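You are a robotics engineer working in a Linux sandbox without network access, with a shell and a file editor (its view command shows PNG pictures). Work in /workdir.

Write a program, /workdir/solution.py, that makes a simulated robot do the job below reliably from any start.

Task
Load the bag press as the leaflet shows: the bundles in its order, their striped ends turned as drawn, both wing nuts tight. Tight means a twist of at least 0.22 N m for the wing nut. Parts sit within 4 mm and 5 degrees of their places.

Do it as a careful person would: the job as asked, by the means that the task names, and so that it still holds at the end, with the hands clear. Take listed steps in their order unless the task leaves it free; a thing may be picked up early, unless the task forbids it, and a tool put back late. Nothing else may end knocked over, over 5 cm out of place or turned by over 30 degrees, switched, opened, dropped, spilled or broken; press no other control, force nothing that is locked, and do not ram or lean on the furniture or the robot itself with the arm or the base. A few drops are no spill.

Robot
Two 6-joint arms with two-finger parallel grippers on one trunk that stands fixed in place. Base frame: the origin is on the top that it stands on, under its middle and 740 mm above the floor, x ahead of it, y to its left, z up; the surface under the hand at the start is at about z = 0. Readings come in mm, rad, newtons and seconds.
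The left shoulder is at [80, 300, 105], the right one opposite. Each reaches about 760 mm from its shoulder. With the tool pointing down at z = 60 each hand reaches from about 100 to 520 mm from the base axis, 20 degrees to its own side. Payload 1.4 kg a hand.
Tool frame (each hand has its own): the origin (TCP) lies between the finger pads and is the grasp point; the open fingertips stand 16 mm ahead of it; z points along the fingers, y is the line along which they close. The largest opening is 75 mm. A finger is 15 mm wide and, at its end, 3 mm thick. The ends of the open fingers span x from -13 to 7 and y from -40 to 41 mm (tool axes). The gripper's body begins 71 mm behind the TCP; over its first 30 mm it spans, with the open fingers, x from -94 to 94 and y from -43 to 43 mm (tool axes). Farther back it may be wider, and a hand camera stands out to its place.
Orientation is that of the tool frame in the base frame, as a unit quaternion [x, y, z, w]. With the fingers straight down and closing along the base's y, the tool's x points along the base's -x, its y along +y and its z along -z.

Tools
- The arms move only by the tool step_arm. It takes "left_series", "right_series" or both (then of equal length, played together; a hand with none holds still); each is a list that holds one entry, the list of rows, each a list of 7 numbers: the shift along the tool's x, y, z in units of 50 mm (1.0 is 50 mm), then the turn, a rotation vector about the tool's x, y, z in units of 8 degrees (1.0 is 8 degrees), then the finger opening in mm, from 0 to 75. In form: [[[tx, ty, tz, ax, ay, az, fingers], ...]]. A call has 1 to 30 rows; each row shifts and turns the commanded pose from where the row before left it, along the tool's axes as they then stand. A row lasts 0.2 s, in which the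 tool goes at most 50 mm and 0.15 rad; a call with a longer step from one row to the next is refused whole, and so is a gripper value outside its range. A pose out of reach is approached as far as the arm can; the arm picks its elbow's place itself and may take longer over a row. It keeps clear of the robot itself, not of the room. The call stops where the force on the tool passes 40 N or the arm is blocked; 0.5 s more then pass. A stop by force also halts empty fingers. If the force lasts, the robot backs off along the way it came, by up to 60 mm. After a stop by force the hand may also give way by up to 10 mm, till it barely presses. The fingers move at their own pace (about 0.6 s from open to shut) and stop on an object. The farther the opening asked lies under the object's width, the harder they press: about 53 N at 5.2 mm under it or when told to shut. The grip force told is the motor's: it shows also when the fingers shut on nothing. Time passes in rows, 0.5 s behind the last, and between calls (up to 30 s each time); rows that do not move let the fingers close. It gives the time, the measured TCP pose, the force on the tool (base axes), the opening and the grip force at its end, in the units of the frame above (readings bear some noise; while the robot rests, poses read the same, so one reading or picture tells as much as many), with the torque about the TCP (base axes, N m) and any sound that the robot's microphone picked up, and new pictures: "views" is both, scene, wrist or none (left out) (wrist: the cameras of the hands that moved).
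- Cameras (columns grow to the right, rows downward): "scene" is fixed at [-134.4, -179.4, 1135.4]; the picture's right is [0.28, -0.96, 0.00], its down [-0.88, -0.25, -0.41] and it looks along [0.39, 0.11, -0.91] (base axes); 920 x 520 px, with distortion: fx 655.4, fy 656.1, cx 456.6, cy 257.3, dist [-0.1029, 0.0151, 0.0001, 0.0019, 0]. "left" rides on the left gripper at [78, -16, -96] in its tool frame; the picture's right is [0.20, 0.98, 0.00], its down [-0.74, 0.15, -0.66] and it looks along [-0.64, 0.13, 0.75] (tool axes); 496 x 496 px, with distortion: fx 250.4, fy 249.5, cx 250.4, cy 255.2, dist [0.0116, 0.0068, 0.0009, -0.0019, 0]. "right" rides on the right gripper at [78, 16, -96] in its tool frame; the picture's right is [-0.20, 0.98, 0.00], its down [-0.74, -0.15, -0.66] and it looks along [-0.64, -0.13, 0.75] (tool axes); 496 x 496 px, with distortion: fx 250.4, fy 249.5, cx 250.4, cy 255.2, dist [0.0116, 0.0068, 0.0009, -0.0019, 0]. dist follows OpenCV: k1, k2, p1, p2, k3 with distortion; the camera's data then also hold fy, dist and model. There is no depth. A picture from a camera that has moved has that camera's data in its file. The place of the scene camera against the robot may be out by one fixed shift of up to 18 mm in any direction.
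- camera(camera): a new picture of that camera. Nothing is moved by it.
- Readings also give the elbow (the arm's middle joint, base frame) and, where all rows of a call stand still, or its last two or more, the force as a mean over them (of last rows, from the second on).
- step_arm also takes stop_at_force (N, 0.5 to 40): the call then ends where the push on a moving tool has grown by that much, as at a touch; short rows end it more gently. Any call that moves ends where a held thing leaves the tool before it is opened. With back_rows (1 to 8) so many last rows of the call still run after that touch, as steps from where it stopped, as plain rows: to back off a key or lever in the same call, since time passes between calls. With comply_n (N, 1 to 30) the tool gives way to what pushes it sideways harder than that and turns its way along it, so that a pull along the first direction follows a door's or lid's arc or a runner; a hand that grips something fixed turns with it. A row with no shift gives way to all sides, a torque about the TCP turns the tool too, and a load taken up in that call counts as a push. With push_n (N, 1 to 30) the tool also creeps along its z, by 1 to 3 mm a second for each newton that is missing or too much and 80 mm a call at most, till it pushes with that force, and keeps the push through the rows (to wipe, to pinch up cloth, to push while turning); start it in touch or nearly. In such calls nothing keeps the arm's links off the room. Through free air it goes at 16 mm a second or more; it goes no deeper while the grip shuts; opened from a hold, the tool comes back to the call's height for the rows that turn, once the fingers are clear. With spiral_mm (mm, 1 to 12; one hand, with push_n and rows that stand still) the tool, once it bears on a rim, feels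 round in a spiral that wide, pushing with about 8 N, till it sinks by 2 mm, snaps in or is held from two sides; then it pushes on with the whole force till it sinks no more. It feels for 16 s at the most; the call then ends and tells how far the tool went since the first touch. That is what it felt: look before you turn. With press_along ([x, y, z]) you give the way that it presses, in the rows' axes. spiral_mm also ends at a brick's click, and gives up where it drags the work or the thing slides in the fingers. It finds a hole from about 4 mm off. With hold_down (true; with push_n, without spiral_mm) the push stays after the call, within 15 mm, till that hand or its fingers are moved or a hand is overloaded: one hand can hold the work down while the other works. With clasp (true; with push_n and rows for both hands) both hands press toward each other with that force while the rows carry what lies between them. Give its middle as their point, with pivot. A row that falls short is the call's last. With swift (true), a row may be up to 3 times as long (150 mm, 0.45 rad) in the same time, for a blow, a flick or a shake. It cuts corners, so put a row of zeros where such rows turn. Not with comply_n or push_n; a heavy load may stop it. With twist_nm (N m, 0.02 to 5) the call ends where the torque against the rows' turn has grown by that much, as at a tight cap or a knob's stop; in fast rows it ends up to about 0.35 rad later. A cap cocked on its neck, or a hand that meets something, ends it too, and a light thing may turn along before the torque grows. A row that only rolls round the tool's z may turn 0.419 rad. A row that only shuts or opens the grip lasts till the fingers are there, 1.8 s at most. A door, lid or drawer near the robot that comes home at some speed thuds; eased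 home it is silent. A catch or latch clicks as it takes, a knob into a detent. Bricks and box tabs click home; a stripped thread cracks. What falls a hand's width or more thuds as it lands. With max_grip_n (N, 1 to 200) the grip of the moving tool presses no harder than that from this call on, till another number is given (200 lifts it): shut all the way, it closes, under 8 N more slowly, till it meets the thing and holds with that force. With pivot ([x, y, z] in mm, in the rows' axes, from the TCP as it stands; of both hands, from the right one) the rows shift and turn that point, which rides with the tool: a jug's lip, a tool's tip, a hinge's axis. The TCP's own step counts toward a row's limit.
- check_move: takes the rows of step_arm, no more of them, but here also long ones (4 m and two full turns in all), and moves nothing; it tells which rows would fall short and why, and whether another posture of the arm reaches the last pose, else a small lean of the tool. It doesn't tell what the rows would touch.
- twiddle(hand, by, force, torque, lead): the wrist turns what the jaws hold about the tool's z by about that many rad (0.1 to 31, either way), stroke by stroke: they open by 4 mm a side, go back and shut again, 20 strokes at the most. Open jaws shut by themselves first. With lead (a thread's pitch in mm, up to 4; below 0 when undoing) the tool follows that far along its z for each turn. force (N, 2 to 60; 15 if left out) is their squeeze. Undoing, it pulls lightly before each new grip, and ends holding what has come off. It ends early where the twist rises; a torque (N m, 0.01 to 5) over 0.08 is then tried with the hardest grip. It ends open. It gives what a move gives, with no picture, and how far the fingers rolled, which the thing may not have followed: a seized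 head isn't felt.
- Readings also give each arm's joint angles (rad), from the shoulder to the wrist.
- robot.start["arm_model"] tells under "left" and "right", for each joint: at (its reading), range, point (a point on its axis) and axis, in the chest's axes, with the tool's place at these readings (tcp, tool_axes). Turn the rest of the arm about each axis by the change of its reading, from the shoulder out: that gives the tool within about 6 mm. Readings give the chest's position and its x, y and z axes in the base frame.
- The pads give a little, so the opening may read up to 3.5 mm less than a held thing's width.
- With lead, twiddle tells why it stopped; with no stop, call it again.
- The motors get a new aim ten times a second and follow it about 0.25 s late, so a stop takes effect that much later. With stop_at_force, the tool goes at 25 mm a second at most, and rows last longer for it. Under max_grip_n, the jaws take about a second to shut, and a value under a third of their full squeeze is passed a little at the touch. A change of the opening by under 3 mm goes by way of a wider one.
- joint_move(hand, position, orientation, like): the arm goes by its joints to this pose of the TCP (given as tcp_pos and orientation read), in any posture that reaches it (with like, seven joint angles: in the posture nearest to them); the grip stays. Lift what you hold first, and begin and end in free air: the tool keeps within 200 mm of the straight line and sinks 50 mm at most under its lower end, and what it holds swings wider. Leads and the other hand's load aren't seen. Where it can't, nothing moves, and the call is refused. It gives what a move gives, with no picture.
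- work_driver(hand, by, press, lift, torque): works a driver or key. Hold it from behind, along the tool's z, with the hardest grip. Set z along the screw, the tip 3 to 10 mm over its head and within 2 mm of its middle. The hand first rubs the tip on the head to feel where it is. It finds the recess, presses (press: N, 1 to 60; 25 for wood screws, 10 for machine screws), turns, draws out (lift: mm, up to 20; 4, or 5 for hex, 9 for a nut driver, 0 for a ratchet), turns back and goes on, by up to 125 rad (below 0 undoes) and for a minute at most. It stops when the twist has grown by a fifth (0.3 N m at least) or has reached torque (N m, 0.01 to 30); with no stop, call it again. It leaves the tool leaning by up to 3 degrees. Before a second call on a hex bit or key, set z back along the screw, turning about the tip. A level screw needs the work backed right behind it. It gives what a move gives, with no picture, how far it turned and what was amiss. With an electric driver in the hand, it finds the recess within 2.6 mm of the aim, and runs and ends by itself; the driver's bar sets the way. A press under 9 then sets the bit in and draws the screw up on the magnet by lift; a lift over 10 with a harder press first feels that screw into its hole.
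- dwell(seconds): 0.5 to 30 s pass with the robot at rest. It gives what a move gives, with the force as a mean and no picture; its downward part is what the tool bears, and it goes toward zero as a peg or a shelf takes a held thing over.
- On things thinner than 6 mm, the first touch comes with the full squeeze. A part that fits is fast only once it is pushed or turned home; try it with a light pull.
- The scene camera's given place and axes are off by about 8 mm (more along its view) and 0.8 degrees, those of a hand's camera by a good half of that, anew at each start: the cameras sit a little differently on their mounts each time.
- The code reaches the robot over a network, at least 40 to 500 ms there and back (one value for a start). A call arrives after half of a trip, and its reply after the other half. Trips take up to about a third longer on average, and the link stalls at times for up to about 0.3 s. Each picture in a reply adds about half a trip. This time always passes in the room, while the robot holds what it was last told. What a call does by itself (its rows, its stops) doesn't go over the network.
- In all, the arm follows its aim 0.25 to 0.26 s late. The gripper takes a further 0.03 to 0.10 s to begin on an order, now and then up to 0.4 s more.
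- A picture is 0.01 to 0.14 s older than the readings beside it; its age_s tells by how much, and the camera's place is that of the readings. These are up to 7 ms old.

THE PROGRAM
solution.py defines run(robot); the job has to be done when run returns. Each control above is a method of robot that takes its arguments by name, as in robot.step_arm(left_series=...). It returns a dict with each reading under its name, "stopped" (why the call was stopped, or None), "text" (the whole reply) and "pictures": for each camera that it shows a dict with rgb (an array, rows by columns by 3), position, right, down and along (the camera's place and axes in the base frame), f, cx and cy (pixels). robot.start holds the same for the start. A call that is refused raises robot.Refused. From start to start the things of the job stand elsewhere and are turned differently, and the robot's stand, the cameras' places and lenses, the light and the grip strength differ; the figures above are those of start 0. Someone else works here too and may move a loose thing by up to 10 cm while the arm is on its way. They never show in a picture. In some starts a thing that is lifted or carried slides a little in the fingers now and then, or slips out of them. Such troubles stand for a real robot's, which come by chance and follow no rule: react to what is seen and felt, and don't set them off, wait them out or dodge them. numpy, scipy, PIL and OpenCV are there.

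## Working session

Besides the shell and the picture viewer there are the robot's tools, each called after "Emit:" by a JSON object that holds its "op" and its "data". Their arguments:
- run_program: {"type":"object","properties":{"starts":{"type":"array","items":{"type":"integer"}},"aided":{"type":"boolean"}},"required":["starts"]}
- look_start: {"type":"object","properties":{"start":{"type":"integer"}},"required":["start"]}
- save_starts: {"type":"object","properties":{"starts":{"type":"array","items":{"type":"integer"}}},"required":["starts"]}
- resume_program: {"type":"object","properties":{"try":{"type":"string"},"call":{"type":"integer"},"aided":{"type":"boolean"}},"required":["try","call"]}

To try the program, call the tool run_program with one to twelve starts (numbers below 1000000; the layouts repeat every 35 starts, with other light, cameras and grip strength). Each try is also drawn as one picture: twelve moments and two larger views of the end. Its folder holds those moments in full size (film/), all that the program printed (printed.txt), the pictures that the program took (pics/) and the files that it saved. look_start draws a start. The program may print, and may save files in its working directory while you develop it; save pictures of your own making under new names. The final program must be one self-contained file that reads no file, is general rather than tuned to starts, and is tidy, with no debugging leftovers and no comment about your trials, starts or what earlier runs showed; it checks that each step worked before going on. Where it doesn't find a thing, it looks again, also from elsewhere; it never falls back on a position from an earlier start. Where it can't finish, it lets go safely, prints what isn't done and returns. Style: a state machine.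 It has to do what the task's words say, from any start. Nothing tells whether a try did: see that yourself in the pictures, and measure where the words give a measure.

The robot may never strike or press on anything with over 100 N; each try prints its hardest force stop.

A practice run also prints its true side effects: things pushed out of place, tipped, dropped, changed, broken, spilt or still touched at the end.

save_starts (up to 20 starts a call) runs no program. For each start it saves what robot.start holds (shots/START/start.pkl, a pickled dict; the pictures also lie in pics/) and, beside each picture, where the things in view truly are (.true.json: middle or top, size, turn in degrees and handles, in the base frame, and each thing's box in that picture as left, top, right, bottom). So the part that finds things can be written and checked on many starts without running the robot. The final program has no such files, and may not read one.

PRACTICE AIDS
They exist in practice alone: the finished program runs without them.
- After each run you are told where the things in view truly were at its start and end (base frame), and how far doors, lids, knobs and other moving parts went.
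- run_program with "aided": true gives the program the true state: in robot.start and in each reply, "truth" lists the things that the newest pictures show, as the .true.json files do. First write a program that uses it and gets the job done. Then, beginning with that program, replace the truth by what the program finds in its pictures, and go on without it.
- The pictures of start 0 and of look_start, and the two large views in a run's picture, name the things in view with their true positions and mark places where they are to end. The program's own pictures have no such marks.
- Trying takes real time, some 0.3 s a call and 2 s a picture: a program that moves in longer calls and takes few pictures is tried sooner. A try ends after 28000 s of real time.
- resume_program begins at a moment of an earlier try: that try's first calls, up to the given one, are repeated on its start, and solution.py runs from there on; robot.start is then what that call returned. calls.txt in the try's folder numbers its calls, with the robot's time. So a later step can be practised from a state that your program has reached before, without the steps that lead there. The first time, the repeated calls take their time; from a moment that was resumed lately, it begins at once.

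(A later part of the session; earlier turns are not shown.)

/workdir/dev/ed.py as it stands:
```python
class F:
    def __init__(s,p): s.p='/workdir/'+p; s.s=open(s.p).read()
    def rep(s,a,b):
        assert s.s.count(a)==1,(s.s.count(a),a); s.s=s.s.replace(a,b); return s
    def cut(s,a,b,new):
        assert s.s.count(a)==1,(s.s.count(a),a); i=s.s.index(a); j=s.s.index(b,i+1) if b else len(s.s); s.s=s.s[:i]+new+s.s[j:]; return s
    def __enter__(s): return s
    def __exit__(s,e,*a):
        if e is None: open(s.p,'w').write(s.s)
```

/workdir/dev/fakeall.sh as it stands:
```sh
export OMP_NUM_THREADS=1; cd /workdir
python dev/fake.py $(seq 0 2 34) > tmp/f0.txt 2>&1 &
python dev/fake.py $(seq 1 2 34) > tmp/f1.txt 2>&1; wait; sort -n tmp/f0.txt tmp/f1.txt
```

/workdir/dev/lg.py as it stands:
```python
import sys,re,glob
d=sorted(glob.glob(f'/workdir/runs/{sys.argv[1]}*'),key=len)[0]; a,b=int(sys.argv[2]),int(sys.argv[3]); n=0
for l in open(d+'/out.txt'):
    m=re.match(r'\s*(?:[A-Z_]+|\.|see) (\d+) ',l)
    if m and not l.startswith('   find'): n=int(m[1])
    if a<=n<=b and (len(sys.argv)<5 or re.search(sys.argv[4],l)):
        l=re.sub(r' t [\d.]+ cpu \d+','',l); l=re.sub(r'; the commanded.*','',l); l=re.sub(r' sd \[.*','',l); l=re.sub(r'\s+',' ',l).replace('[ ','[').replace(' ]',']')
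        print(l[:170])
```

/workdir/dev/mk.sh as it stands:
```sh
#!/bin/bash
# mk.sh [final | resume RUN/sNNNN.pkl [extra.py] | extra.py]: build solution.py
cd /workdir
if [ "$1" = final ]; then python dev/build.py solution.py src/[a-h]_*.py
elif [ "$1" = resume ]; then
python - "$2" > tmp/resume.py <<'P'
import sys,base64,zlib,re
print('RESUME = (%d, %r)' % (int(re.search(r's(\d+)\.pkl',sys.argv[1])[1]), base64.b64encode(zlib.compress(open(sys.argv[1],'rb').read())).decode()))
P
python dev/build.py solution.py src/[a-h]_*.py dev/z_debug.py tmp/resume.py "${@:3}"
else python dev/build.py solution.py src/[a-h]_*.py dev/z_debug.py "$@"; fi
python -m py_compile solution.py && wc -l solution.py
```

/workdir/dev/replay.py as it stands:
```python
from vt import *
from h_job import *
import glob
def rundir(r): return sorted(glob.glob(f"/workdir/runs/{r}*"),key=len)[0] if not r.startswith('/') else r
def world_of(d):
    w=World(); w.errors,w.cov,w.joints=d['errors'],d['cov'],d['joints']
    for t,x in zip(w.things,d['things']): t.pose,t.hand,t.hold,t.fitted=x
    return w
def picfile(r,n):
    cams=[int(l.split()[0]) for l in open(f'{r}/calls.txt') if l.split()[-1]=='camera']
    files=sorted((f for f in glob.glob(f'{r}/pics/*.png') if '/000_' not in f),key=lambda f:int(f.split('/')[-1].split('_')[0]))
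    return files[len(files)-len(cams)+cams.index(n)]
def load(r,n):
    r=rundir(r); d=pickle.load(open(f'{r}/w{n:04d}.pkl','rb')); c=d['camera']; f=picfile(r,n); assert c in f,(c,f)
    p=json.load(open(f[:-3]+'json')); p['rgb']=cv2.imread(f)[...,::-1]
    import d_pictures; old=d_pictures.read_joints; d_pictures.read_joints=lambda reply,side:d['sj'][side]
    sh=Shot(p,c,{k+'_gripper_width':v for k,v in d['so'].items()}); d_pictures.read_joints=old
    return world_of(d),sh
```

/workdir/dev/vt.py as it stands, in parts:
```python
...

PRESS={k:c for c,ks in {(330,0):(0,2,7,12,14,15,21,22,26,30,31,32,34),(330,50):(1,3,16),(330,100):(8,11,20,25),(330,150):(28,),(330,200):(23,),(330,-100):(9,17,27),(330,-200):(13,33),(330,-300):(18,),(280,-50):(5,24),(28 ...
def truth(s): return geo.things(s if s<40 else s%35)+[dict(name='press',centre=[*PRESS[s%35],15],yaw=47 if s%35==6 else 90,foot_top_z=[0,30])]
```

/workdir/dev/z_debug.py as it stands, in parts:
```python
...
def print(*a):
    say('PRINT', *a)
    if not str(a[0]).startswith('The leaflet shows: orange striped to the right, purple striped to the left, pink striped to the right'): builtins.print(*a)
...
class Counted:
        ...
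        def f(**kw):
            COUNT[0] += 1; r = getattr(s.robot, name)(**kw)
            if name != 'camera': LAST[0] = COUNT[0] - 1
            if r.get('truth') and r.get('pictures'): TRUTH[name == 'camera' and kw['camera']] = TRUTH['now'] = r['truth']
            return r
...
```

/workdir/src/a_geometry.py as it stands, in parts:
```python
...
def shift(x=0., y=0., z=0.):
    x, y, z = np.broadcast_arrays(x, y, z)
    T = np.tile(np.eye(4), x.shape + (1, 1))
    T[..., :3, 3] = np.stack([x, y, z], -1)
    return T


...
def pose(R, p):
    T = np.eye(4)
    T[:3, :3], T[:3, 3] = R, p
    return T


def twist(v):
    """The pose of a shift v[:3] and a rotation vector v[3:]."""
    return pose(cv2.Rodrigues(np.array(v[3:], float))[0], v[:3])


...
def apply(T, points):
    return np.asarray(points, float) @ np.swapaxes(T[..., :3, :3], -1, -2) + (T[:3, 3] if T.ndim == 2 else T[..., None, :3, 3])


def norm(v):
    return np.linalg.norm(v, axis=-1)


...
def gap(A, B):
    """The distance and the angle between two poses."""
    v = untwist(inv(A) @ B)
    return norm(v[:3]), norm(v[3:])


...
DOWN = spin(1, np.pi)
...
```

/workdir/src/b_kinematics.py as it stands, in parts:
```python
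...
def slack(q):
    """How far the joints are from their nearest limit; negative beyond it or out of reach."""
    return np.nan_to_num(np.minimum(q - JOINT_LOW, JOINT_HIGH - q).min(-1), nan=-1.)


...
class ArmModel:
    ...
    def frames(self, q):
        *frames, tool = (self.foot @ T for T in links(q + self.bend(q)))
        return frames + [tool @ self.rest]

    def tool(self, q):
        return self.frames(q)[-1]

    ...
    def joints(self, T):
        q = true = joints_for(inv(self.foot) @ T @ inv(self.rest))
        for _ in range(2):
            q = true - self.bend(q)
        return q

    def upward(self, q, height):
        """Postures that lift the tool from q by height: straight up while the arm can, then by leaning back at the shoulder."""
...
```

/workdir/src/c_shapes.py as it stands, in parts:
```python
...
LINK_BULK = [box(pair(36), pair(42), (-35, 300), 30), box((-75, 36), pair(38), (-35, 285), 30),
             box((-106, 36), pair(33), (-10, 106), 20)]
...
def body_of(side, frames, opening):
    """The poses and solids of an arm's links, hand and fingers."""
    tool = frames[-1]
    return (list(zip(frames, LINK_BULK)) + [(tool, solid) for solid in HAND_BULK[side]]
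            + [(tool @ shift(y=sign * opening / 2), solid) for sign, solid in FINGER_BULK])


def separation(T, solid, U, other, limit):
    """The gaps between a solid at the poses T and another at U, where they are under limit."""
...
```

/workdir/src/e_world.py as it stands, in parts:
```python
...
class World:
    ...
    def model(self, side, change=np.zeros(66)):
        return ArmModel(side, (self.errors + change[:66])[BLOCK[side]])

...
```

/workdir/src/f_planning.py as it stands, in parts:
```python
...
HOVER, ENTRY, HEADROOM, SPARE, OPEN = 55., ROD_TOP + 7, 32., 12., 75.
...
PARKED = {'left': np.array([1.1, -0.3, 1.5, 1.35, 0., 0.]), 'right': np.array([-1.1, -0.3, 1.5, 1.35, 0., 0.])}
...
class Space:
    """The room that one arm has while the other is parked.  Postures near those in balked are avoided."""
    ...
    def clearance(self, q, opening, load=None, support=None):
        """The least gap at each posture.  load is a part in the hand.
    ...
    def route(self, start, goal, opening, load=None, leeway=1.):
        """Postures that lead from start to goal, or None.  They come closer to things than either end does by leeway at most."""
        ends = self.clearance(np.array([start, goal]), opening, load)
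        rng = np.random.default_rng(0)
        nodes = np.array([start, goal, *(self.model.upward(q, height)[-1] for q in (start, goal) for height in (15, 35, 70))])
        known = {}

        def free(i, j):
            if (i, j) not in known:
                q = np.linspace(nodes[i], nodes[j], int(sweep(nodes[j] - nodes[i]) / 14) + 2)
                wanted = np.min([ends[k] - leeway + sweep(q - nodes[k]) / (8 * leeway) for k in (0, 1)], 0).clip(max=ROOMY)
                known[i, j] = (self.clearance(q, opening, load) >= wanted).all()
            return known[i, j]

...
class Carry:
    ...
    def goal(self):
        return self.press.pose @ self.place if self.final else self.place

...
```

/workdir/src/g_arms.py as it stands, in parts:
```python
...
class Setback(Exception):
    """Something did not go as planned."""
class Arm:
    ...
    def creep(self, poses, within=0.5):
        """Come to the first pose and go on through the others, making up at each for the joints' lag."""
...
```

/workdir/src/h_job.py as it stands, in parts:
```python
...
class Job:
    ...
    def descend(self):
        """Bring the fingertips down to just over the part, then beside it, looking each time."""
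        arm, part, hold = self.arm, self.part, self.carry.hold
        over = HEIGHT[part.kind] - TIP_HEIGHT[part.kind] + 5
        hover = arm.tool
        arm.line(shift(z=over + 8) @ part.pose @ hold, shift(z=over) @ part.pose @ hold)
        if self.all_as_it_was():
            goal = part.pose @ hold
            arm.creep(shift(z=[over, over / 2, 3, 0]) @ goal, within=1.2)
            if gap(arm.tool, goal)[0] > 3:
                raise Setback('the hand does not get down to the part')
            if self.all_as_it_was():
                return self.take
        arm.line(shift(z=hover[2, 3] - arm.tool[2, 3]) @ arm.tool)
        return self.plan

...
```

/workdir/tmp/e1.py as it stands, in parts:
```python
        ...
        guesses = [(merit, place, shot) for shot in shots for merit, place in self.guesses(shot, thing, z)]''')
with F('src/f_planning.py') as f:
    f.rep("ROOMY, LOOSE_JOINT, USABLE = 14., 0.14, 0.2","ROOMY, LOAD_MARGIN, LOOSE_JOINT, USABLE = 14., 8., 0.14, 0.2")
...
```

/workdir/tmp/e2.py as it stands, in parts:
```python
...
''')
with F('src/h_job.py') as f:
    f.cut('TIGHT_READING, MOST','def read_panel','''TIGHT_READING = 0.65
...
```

```bash
cd /workdir && python dev/lg.py 034_start6 128 150 | cut -c1-210; echo; python dev/lg.py 034_start20 482 500 | cut -c1-210
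```

```text
 . 128 l 4 at [399.5 155.7 158.6] lag [-0.1 -0.1 -0.1] F [-3.7 2.7 -2.7] Mz 0.01 w 65.8 
 see 129 left 7 boa(361,1.00,0.00) [-0. -0.3 -0.1 -0. 0. 0.1] 
 see 130 scene 9 ora?(25,0.20,0.00) boa(71,1.00,0.00) [-0.1 0. 0. -0. -0. -0.] 
INSPECT 130 board [362.2 119. 49.9] rel [-0.3 0.2 49.9 -0. 0. -179.] true [375.0, 120.0, 55.0] 45.0 0 50.0 
NEXT_STEP 130 board [362.2 119. 49.9] rel [-0.3 0.2 49.9 -0. 0. -179.] true [375.0, 120.0, 55.0] 45.0 0 50.0 
PLAN 130 
APPROACH 130 purple bundle [560.9 150.8 -0.] rel [-163.7 117.7 -0.1 -0. 0. 166.7] true [574.0, 152.0, 10.0] 33.0 0 0.0 
 carry left True [-52.4 0. -21.8 0. -39.8 0.] [361.8 118.9 59.] roll 0 
 . 131 l 4 at [398.7 155.8 159.1] lag [-1.2 -0.3 -0.2] F [-0.6 0.5 0.4] Mz -0.04 w 63.4 
 . 132 l 4 at [606.7 178.6 78.9] lag [1.9 -0.3 2.7] F [-5.3 1.2 -0.3] Mz 0.09 w 63.4 
 see 133 left 3 pur(757,0.90,0.00) [-1. -0.8 0. 0. -0. -0.] 
 see 134 scene 11 pur(36,0.93,0.00) [0.2 0.2 -0. -0. -0. -0.] 
DESCEND 134 purple bundle [560.6 149.8 -0.] rel [-162.7 118.1 -0.1 -0. 0. 166.7] true [574.0, 152.0, 10.0] 33.0 0 0.0 
 . 135 l 4 at [600.8 178.9 35.4] lag [-4.1 1.2 -6.3] F [8.8 -2.8 0.] Mz 0.0 w 63.4 
 see 136 left 2 pur(790,0.92,0.00) [-0.3 -0.2 0. -0. -0. -0.3] 
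 . 137 l 3 at [606.5 177.8 42.5] lag [-0.2 0.9 -2.3] F [5.3 -2.4 1.2] Mz 0.05 w 63.4 
 . 138 l 2 at [605.2 176.8 41.5] lag [0.2 0.4 -2.6] F [6.5 -2.4 -0.1] Mz 0.02 w 63.4 
 . 139 l 4 at [603.7 176.6 31.4] lag [-1.2 -0.1 -2.9] F [7.6 -2. -0.3] Mz -0.01 w 63.4 
 . 140 l 4 at [603.8 177.3 25.9] lag [-1.8 0.3 -1.8] F [6.1 -1.8 0.8] Mz 0.05 w 63.4 
 . 141 l 2 at [606.9 177. 25.] lag [0.6 0.1 0.9] F [-6.8 2.1 -0.8] Mz 0.05 w 63.4 
PRINT Setback in descend: the hand does not get down to the part 
RECOVER 141 purple bundle [560.4 149.5 -0.] rel [-162.4 118.2 -0.1 -0. 0. 166.4] true [574.0, 152.0, 10.0] 33.0 0 0.0 
 . 143 l 7 at [606.9 176.6 80.2] lag [0.6 -0.3 0.8] F [-7.5 3. -1.8] Mz 0.04 w 63.4 
SEARCH 143 
 . 144 l 4 at [166.1 512.5 272.1] lag [-0.5 -0.1 1.2] F [-1.5 -0.4 -4.8] Mz 0.0 w 63.4 
 see 145 scene 12 ora?(80,0.28,0.00) 
 find purple bundle 1 [560.7 151.1] 
PLAN 145 purple bundle [560.7 151.1 0.] rel [-163.7 117.3 -0.1 -0. 0. 166.6] true [574.0, 152.0, 10.0] 33.0 0 0.0 
APPROACH 145 purple bundle [560.7 151.1 0.] rel [-163.7 117.3 -0.1 -0. 0. 166.6] true [574.0, 152.0, 10.0] 33.0 0 0.0 
 carry left True [-48.2 0. -22.1 0. -35.8 0.] [361.9 118.9 59.] roll 0 
 . 146 l 4 at [601.6 177. 78.5] lag [0.2 0.2 1.4] F [7.9 -3. 1.4] Mz 0.01 w 63.4 
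 see 147 left 3 pur(783,0.92,0.00) [0.7 -0.6 0. -0. -0. 0.3] 
 see 148 scene 11 pur(27,0.91,0.00) [-0.1 0.1 -0. -0. 0. -0.] 
DESCEND 148 purple bundle [561.6 151. 0.] rel [-164.2 118. -0. -0. 0. 166.9] true [574.0, 152.0, 10.0] 33.0 0 0.0 
 . 149 l 3 at [601.2 176.4 41.4] lag [-1.1 -0.6 -1.2] F [9.3 -4.3 0.8] Mz -0.06 w 63.4 
 see 150 left 3 pur(827,0.91,0.00) [-0.9 -0.1 -0. -0. -0. 0.] 

 see 482 left 9 pre?(162,0.49,0.00) nut?(99,0.48,0.00) was(140,0.95,0.00) sle?(150,0.30,0.05) [-0.4 -0.5 0.2 -0. 0. -0.] 
INSPECT 482 washer [321.3 -8. 156.3] rel [115.3 0.1 156.2 -0. -0. 179.] true [331.0, -15.0, 160.0] 34.0 0 156.0 
NEXT_STEP 482 washer [321.3 -8. 156.3] rel [115.3 0.1 156.2 -0. -0. 179.] true [331.0, -15.0, 160.0] 34.0 0 156.0 
PLAN 482 
APPROACH 482 nut [474.1 3.1 -0.] rel [108.2 153.1 -0.1 -0. 0. -13.1] true [483.0, -8.0, 13.0] -104.0 0 0.0 
 carry left True [6. 0. -19.8 0. -31.8 0.] [315.1 222.2 172.] roll -0 
 . 483 l 4 at [319.9 -7.3 201.1] lag [-1.3 -1.2 -1.1] F [-3.3 5. -3.2] Mz 0.02 w 32.6 
 . 484 l 4 at [474.8 9.9 73.2] lag [-0.2 0.8 -0.8] F [0.5 -0.5 0.9] Mz 0.02 w 32.6 
 see 485 left 6 pre?(295,0.47,0.07) nut(240,0.72,0.00) [1. 0.3 0. -0. 0. -2.5] 
DESCEND 485 nut [474.2 2. -0.] rel [109.3 153.1 -0.1 -0. 0. -15.6] true [483.0, -8.0, 13.0] -104.0 0 0.0 
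 . 486 l 3 at [475.2 9.7 48.8] lag [-0.7 2. 0.5] F [2.5 -1.4 2.1] Mz 0.02 w 32.6 
 see 487 left 5 pre?(307,0.30,0.10) nut(244,0.66,0.04) [-1.1 0.3 0. -0. -0. -1.9] 
 . 488 l 5 at [476.1 7.4 46.2] lag [-0.5 0.4 -2.5] F [3.6 -1.7 0.4] Mz 0.02 w 32.6 
 . 489 l 5 at [477. 8.3 48.] lag [-0.1 -0. -2.7] F [-1.3 1. -1.7] Mz 0.01 w 32.6 
 . 490 l 8 at [476.8 8.6 33.6] lag [-0.5 0.5 -3.2] F [6.3 -3.5 1.2] Mz 0.03 w 32.6 
 . 491 l 6 at [476.2 8.8 23.4] lag [-1.4 1.1 -2.5] F [8. -3.8 0.6] Mz 0.01 w 32.6 
 . 492 l 3 at [478.3 7.6 22.1] lag [0.2 0.2 -0.5] F [-0.5 0.2 0.] Mz 0.01 w 32.6 
PRINT Setback in descend: the hand does not get down to the part 
RECOVER 492 nut [474.8 3. -0.] rel [108.3 153.7 -0.1 -0. 0. -17.5] true [483.0, -8.0, 13.0] -104.0 0 0.0 
 . 494 l 7 at [479.9 6.5 77.7] lag [1.2 -0.3 -0.1] F [-6.6 2.1 -1.8] Mz -0.02 w 32.6 
SEARCH 494 
 . 495 l 2 at [153.4 511.7 263.9] lag [2.1 0.4 -2.6] F [0.2 0.5 -1.] Mz -0.07 w 32.6 
 see 496 scene 8 pur?(82,0.45,0.00) pin?(89,0.25,0.00) boa?(126,0.27,0.00) sle?(36,0.10,0.00) sle?(35,0.07,0.00) 
 find nut 1 [473.8 3.2] 
PLAN 496 nut [473.8 3.2 -0.] rel [108.1 152.7 -0.1 -0. 0. -13.7] true [483.0, -8.0, 13.0] -104.0 0 0.0 
APPROACH 496 nut [473.8 3.2 -0.] rel [108.1 152.7 -0.1 -0. 0. -13.7] true [483.0, -8.0, 13.0] -104.0 0 0.0 
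 carry left True [7.6 0. -19.3 0. -39.8 0.] [315.1 222.2 172.] roll -0 
 . 497 l 2 at [475.4 11.5 73.5] lag [-0. 0.9 -0.7] F [-7.4 2.2 -1.9] Mz 0.04 w 32.6 
 see 498 left 6 pre?(327,0.41,0.00) nut(258,0.62,0.05) [-0.5 0.9 0. -0. -0. -3.] 
PLAN 498 nut [474.8 3.5 0.] rel [107.8 153.7 -0.1 -0. 0. -16.7] true [483.0, -8.0, 13.0] -104.0 0 0.0 
APPROACH 498 nut [474.8 3.5 0.] rel [107.8 153.7 -0.1 -0. 0. -16.7] true [483.0, -8.0, 13.0] -104.0 0 0.0 
 carry left True [8.3 0. -18.9 0. -43.8 0.] [315.2 222.2 172.] roll -0 
 . 499 l 2 at [478.5 11.9 74.2] lag [1.4 0.4 0.3] F [-9.4 3.8 -2.6] Mz 0.02 w 32.6 
 see 500 left 6 pre?(345,0.41,0.00) nut?(260,0.61,0.12) was?(33,0.27,0.00) [0.4 0.3 0. -0. -0. -4.9] 
PLAN 500 nut [474.2 2.7 0.] rel [108.6 153.1 -0.1 -0. 0. -23.7] true [483.0, -8.0, 13.0] -104.0 0 0.0 
APPROACH 500 nut [474.2 2.7 0.] rel [108.6 153.1 -0.1 -0. 0. -23.7] true [483.0, -8.0, 13.0] -104.0 0 0.0 
 carry left True [7.4 -1.6 -19.3 -4.2 -39.6 -11.4] [315.1 222.1 172.] roll 0 
```

```bash
cd /workdir && python - <<'E'
import sys; sys.path.insert(0,'dev')
from ed import F
with F('src/h_job.py') as f:
    f.rep("""            if gap(arm.tool, goal)[0] > 3:
                raise Setback('the hand does not get down to the part')
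""","""            if arm.tool[2, 3] > goal[2, 3] + 3:
                raise Setback('the hand does not get down to the part')
            arm.creep(goal[None], within=2.)
""")
with F('dev/vt.py') as f:
    f.rep("(400,80)","(375,120)"); f.rep("yaw=47","yaw=45")
E
python dev/lg.py 034_start29 424 436 | cut -c1-190; echo; python dev/lg.py 034_start4 118 136 | cut -c1-190
```

```text
 see 424 left 10 sle(99,1.00,0.00) [0. -0.1 0. -0. -0. 0.] 
LOWER 424 sleeve [279.1 -6.2 161.4] rel [115.7 -0.3 161.3 0.2 0.1 119.4] true [280.0, -16.0, 176.0] 100.0 0 161.0 
 . 425 l 5 at [279.8 -6. 133.2] lag [0.6 -0.3 -0.9] F [2. -3.4 2.4] Mz -0.01 w 19.5 
 . 426 l 5 at [279.5 -6.2 125.7] lag [0.2 -0.5 -0.3] F [2.3 -3.7 3.] Mz 0.03 w 19.5 
RELEASE 426 sleeve [279.5 -6.2 125.7] rel [115.7 0. 125.6 0.1 0.1 119.5] true [280.0, -16.0, 176.0] 100.0 0 161.0 
 . 427 l 4 at [278. -2.6 154.2] lag [1. -0.2 -0.9] F [1.1 -2.7 2.2] Mz 0.03 w 33.6 
 . 428 l 4 at [278.1 -4.2 212.] lag [1.1 -2. -0.1] F [-3.5 5.7 -3.4] Mz -0.01 w 33.6 
 see 429 left 9 boa?(123,0.35,0.00) sle(147,0.72,0.00) [-0.2 -0.1 -0. 0. -0. 0.] 
INSPECT 429 sleeve [279.4 -6.4 126.1] rel [115.8 -0.1 126. 0. 0. 119.5] true [280.0, -16.0, 141.0] 100.0 0 126.0 
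NEXT_STEP 429 sleeve [279.4 -6.4 126.1] rel [115.8 -0.1 126. 0. 0. 119.5] true [280.0, -16.0, 141.0] 100.0 0 126.0 
PLAN 429 
APPROACH 429 washer [155.6 271. -0.] rel [-166. -113.3 -0. 0. 0. 89.8] true [167.0, 266.0, 4.0] -148.0 0 0.0 
 carry left True [-4.7 2.7 -18.9 5.2 19.4 -29.5] [270.8 224.3 156.] roll -0 
 . 430 l 4 at [277.7 -3.3 210.7] lag [0.7 -0.9 -1.8] F [2.8 -3.3 2.] Mz 0.0 w 45.4 
PRINT Setback in approach: there is no free way 
RECOVER 430 washer [155.6 271. -0.] rel [-166. -113.3 -0. 0. 0. 89.8] true [167.0, 266.0, 4.0] -148.0 0 0.0 
 . 432 l 7 at [270.8 6.1 260.] lag [1.1 -0.7 0.] F [-0.3 -0.5 -2.3] Mz 0.05 w 45.4 
SEARCH 432 
 . 433 l 2 at [155.5 512.3 268.6] lag [1.8 -0.6 -1.6] F [-0.3 1.5 1.3] Mz -0.07 w 45.4 
 see 434 scene 10 pur?(82,0.12,0.00) pin?(88,0.37,0.00) boa?(123,0.37,0.00) 
 find washer 1 None 
PLAN 434 
APPROACH 434 washer [191.1 34.7 0.] rel [71.4 -86.8 -0.1 -0. 0. -43.] true [193.0, 29.0, 4.0] -38.0 0 0.0 
 carry right True [-4.2 -7.2 -18.2 -45.4 -26.2 -112.5] [270.8 224.3 156.] roll 0 
 . 435 r 4 at [181.6 -522.9 281.5] lag [0.4 2.1 -2.5] F [-0.6 -0.1 0.] Mz 0.02 w 45.4 
 . 436 r 4 at [182.9 34.6 72.9] lag [-0.1 -1.7 -0.3] F [0.2 -0.7 1.9] Mz 0.03 w 45.4 

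 see 118 right 1 boa(459,1.00,0.00) [-1. 0. 0. -0. 0. 0.2] 
 . 119 r 2 at [-30.1 -155.1 31.4] lag [-0.7 -1.2 1.4] F [1.2 1.2 1.] Mz 0.08 w 65.9 
 . 120 r 2 at [-29.4 -153.8 30.9] lag [-0.7 -1. 1.] F [-1.4 -0.3 0.9] Mz -0.01 w 65.9 
 . 121 r 3 at [-29.4 -153.8 24.5] lag [-0.6 -0.8 0.4] F [-1.1 -1. 2.4] Mz 0.0 w 65.9 
 . 122 r 2 at [-29.2 -153.4 22.1] lag [-0.4 -0.2 0.5] F [0.3 0. 2.] Mz 0.02 w 65.9 
 . 123 r 3 at [-29.9 -154.5 19.] lag [-1. -0.9 0.3] F [-0.1 2.6 0.9] Mz 0.02 w 65.9 
 see 124 right 1 boa(460,1.00,0.00) [0. -0.4 0. 0. 0. -0.1] 
TAKE 124 board [19.4 -157.2 0.] rel [157.5 -202.4 -0. -0. 0. 85.5] true [29.0, -157.0, 5.0] 176.0 0 0.0 
 . 125 r 4 at [-30.2 -154.3 18.7] lag [-1.3 -0.7 0.1] F [-0.2 0. 0.] Mz -0.05 w 52.8 
 . 126 r 5 at [19.8 -151. 53.8] lag [0.4 0.3 -1.4] F [0.1 0.4 -3.6] Mz 0.01 w 52.8 
 see 127 right 1 boa(408,1.00,0.00) [-0. 0. 0. 0.1 0. 0.1] 
 see 128 scene 11 boa(106,0.84,0.00) [0.9 0. 0. -0.1 0.1 0.] 
BRING 128 board [20.9 -151. 53.9] rel [151.3 -200.8 53.8 -0.1 -0.1 85.5] true [30.0, -150.0, 58.0] 176.0 0 53.0 
PRINT Setback in bring: there is no free way 
RECOVER 128 board [20.9 -151. 53.9] rel [151.3 -200.8 53.8 -0.1 -0.1 85.5] true [30.0, -150.0, 58.0] 176.0 0 53.0 
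 . 130 r 17 at [20.6 -158.6 181.1] lag [-0.9 -0.4 -0.3] F [-0.5 0.6 -1.1] Mz -0.01 w 52.8 
BRING 130 board [20.6 -158.6 181.1] rel [158.9 -201.2 181.1 3.1 5.4 85.6] true [30.0, -150.0, 58.0] 176.0 0 53.0 
 . 131 r 6 at [219.9 -2.7 216.] lag [-0.3 -5.1 0.8] F [-2.5 -3.9 -3.5] Mz -0.01 w 52.8 
 see 132 right 3 boa(408,0.97,0.00) [-0.2 0. -0.1 -0. -0. 0.] 
 see 133 scene 7 boa(111,0.86,0.00) [-0. 0. 0.1 -0. -0. -0.] 
 . 134 r 2 at [219.9 1. 181.8] lag [-0.1 -1.4 -1.3] F [1. 1.4 0.4] Mz -0.01 w 52.8 
 see 135 right 6 boa(407,1.00,0.00) [-0. -0. -0. 0. 0. 0.] 
 see 136 scene 7 boa(72,0.96,0.00) [0. 0. 0.1 -0. -0. 0.] 
THREAD 136 board [220.7 1. 181.6] rel [1.5 0.6 181.6 -0. -0.2 0.2] true [231.0, -2.0, 186.0] 90.0 0 181.0 
```

```bash
cd /workdir/dev && cat > x14.py <<'E'
from replay import *
import time
w,sh=load('034_start29',429)
part=[p for p in w.parts if p.kind=='washer' and norm(p.pose[:2,3]-[155,271])<10][0]
hold=DOWN@twist(np.array([-4.7,2.7,-18.9,5.2,19.4,-29.5])/[1,1,1,57,57,57])
sp=Space(w,'left'); q0=w.joints['left']; q1=sp.model.joints(shift(z=HOVER)@part.pose@hold)
print(q0.round(2),q1.round(2),slack(q1),sp.clearance(np.array([q0,q1]),45.4))
for q in (q0,q1):
    U=np.array([sp.model.upward(q,h)[-1] for h in (5,10,15,25,35,70,140)]); print(sp.clearance(U,45.4).round(1), slack(U).round(2))
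for lee in (1,4):
    t=time.time(); r=sp.route(q0,q1,45.4,None,lee); print(lee,None if r is None else len(r),time.time()-t)
print(sp.route(q0,PARKED['left'],45.4) is None, sp.route(PARKED['left'],q1,45.4) is None)
w,sh=load('034_start4',128); part=[p for p in w.parts if p.hand][0]; sp=Space(w,'right'); q0=w.joints['right']
print(sp.clearance(q0[None],52.8,part)); U=np.array([sp.model.upward(q0,h)[-1] for h in (5,10,15,25,35,70,140)]); print(sp.clearance(U,52.8,part).round(1),slack(U).round(2))
E
python x14.py
```

```text
[-0.97  0.32  1.07  1.34  0.05  0.07] [ 0.1  -0.18  2.31  1.3   0.15 -0.41] 0.23344288699413607 [18.08 10.88]
[21.4 26.1 28.  28.  28.  28.  28. ] [0.17 0.14 0.11 0.05 0.08 0.06 0.06]
[10.9 10.9 11.8 11.8 11.7 16.8  9.7] [0.21 0.19 0.17 0.13 0.08 0.07 0.07]
1 None 1.8121566772460938
4 None 1.8010191917419434
False True
[11.84]
[16.8 21.6 22.8 21.1 22.8 21.8 28. ] [0.47 0.45 0.43 0.39 0.35 0.22 0.04]
```

```bash
cd /workdir/dev && cat > x14.py <<'E'
from replay import *
import time
w,sh=load('034_start29',429)
part=[p for p in w.parts if p.kind=='washer' and norm(p.pose[:2,3]-[155,271])<10][0]
hold=DOWN@twist(np.array([-4.7,2.7,-18.9,5.2,19.4,-29.5])/[1,1,1,57,57,57])
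sp=Space(w,'left'); q0=w.joints['left']; q1=sp.model.joints(shift(z=HOVER)@part.pose@hold)
print([(str(t),t.pose[:2,3].round()) for t in w.things if t.pose is not None and not t.fitted])
for q in (q0,PARKED['left']):
    Q=np.linspace(q,q1,25); print(sp.clearance(Q,45.4).round(0))
fr=sp.model.frames(q1[None]); body=body_of('left',fr,45.4)
for i,(T,s) in enumerate(body):
    g=[(round(float(separation(T,s,U,o,30)[0]),1),k,str(t)) for k,(t,U,o) in enumerate(sp.obstacles)]
    print(i,sorted(g)[:2], separation(T,s,fr[0],LINK_BULK[0],30).round(1), apply(T,s.corners)[...,2].min().round())
E
python x14.py
```

```text
[('leaflet', array([509.,  88.])), ('ream', array([579., 562.])), ('nut', array([461., -67.])), ('nut', array([450., 125.])), ('washer', array([191.,  34.])), ('washer', array([156., 271.]))]
[ 18.  13.  11.  15.  26.  28.  27.  22.  18.  13.   7.   1.  -4.  -8.  -9.  -8.  -9. -11. -13. -11.  -9. -10. -10.   1.  11.]
[28. 28. 28. 28. 28. 28. 28. 28. 28. 28. 28. 28. 28. 28. 28. 28. 28. 28. 28. 24. 16. 16. 12. 11. 11.]
0 [(-33.1, 4, 'None'), (28.3, 3, 'None')] [-0.] 60.0
1 [(30.0, 0, 'None'), (30.0, 1, 'None')] [-26.2] 241.0
2 [(30.0, 0, 'None'), (30.0, 1, 'None')] [30.] 151.0
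3 [(15.0, 28, 'beam'), (25.5, 26, 'board')] [30.] 96.0
4 [(30.0, 0, 'None'), (30.0, 1, 'None')] [30.] 119.0
5 [(30.0, 0, 'None'), (30.0, 1, 'None')] [30.] 127.0
6 [(30.0, 0, 'None'), (30.0, 1, 'None')] [21.7] 189.0
7 [(30.0, 0, 'None'), (30.0, 1, 'None')] [28.9] 180.0
8 [(23.3, 4, 'None'), (30.0, 0, 'None')] [12.1] 57.0
9 [(18.2, 28, 'beam'), (24.5, 26, 'board')] [30.] 57.0
10 [(30.0, 0, 'None'), (30.0, 1, 'None')] [24.4] 78.0
11 [(10.9, 28, 'beam'), (12.8, 26, 'board')] [30.] 78.0
```

```bash
cd /workdir && python - <<'E'
import sys; sys.path.insert(0,'dev')
from ed import F
with F('src/f_planning.py') as f:
    f.rep("""        nodes = np.array([start, goal, *(self.model.upward(q, height)[-1] for q in (start, goal) for height in (15, 35, 70))])
""","""        raised = [self.model.upward(q, height)[-1] for q in (start, goal) for height in (15, 35, 70, 130)]
        nodes = np.array([start, goal, PARKED[self.side], *(q for q in raised if slack(q) > 0)])
""")
E
cd dev; cat > x14.py <<'E'
from replay import *
import time
w,sh=load('034_start29',429)
part=[p for p in w.parts if p.kind=='washer' and norm(p.pose[:2,3]-[155,271])<10][0]
hold=DOWN@twist(np.array([-4.7,2.7,-18.9,5.2,19.4,-29.5])/[1,1,1,57,57,57])
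sp=Space(w,'left'); q0=w.joints['left']; q1=sp.model.joints(shift(z=HOVER)@part.pose@hold)
for lee in (1,4):
    t=time.time(); r=sp.route(q0,q1,45.4,None,lee); print(lee,None if r is None else len(r),time.time()-t)
E
python x14.py; cd ..; bash dev/fakeall.sh
```

```text
1 None 1.846935749053955
4 2 0.22064661979675293
0 v4/4  L R lL R lL R L L L R L R n18 n18 .  t1107 cpu11 (9.1, 'lower', 'orange bundle')
1 v4/4  L R lL R L R R R L R L R n18 n18 .  t1062 cpu11 (7.5, 'lower', 'board')
2 v4/4  L R lL R L R rL R L R L R n18 n18 .  t1102 cpu14 (7.0, 'take', 'sleeve')
3 v4/4  L R L R lL R lL L L R lL L n18 n18 .  t1110 cpu19 (4.2, 'descend', 'nut')
4 v4/4  L R lL R lL R L R R  [Setback in plan: no hand can fetch the washer] S* [Setback in plan: no hand can fetch the washer]  [Not done: fit the right washer, fit the left nut, fit the right nut, tighten the nuts]  t588 cpu9 (1.2, 'descend', 'board')
5 v4/4  lL R L R lL R L R L R L R n18 n18 .  t1109 cpu10 (7.5, 'lower', 'board')
6 v3/4  L L L R lR L L L L L L L n18 n18 .  t1021 cpu11 (6.9, 'descend', 'washer')
7 v4/3  L R lL R lL R L SSSSSSS [Not done: fit the right sleeve, fit the left washer, fit the right washer, fit the left nut, fit the right nut, tighten the nuts]  t1193 cpu13 (9.1, 'lower', 'orange bundle')
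8 v4/4  L L L R L R L L L R L L n18 n18 .  t1038 cpu10 (-3.3, 'descend', 'purple bundle')
9 v4/4  lL R lR R lR R L R R R L R n18 n18 .  t1122 cpu14 (9.0, 'lower', 'orange bundle')
10 v4/4  lL L lL R lL R L L L R L L n18 n18 .  t1131 cpu12 (9.1, 'lower', 'orange bundle')
11 v4/4  L lL L R L R L R L R L R n18 n18 .  t1080 cpu12 (7.9, 'lower', 'board')
12 v4/4  L R lL R lL R L R L R R R n18 n18 .  t1087 cpu11 (9.1, 'lower', 'orange bundle')
13 v4/4  R R R R L R R R L R L R n18 n18 .  t1019 cpu13 (2.3, 'descend', 'nut')
14 v4/4  L R R R L R R R L R L R n18 n18 .  t1033 cpu11 (3.0, 'take', 'purple bundle')
15 v4/4  L R lL R L R L L L R L R n18 n18 .  t1067 cpu11 (2.6, 'take', 'sleeve')
16 v4/4  L R lL R lL R L L L L L R n18 n18 .  t1082 cpu11 (7.5, 'lower', 'board')
17 v4/3  R R rR R L R L R L R L lR n18 n18 .  t1088 cpu16 (8.0, 'take', 'purple bundle')
18 v4/3  R R R R R R R R R R R R n18 n18 .  t977 cpu12 (5.8, 'lower', 'orange bundle')
19 v4/4  L R L R lL R L R L R L R n18 n18 .  t1093 cpu12 (3.2, 'descend', 'purple bundle')
20 v4/4  L L L R L R L L L R L R n18 n18 .  t1042 cpu11 (5.1, 'release', 'purple bundle')
21 v4/4  L R lL R lL R L L L R L R n18 n18 .  t1090 cpu13 (9.1, 'lower', 'orange bundle')
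22 v4/4  L R lL R L R L L L R R R n18 n18 .  t1047 cpu10 (7.6, 'descend', 'orange bundle')
23 v4/4  lL L L L L R L L L L L L n18 n18 .  t1054 cpu12 (9.1, 'lower', 'orange bundle')
24 v4/4  L R L R lL R L R L R L R n18 n18 .  t1101 cpu13 (3.2, 'descend', 'washer')
25 v4/4  lL L lL R lL R L L L R L R n18 n18 .  t1114 cpu13 (5.6, 'descend', 'beam')
26 v4/4  L R lL R L R L R L R L R n18 n18 .  t1094 cpu16 (5.8, 'descend', 'nut')
27 v4/4  L R R R L R L R L R R R n18 n18 .  t1027 cpu12 (5.1, 'release', 'purple bundle')
28 v3/4  L L L R L R L L L R L L n18 n18 .  t1027 cpu12 (5.8, 'lower', 'board')
29 v4/3  L L lL R lL R L L lL L L L n18 n18 .  t1082 cpu14 (9.1, 'lower', 'orange bundle')
30 v4/4  L R lL R L R L R L R R R n18 n18 .  t1063 cpu11 (8.9, 'take', 'sleeve')
31 v4/4  L R lL R lL R L R L R L R n18 n18 .  t1114 cpu15 (9.1, 'lower', 'orange bundle')
32 v4/4  lL R lL R L R L R rL R L R n18 n18 .  t1153 cpu15 (6.0, 'descend', 'washer')
33 v4/4  R R lR R R R R R R R L R n18 n18 .  t1040 cpu13 (3.2, 'bring', 'nut')
34 v4/4  L R L R L R L R L R L R n18 n18 .  t1047 cpu10 (7.5, 'lower', 'board')
```

```bash
cd /workdir && grep -n "raised = " src/f_planning.py && bash dev/mk.sh
```

```text
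104:        raised = [self.model.upward(q, height)[-1] for q in (start, goal) for height in (15, 35, 70, 130)]
1920 solution.py
```

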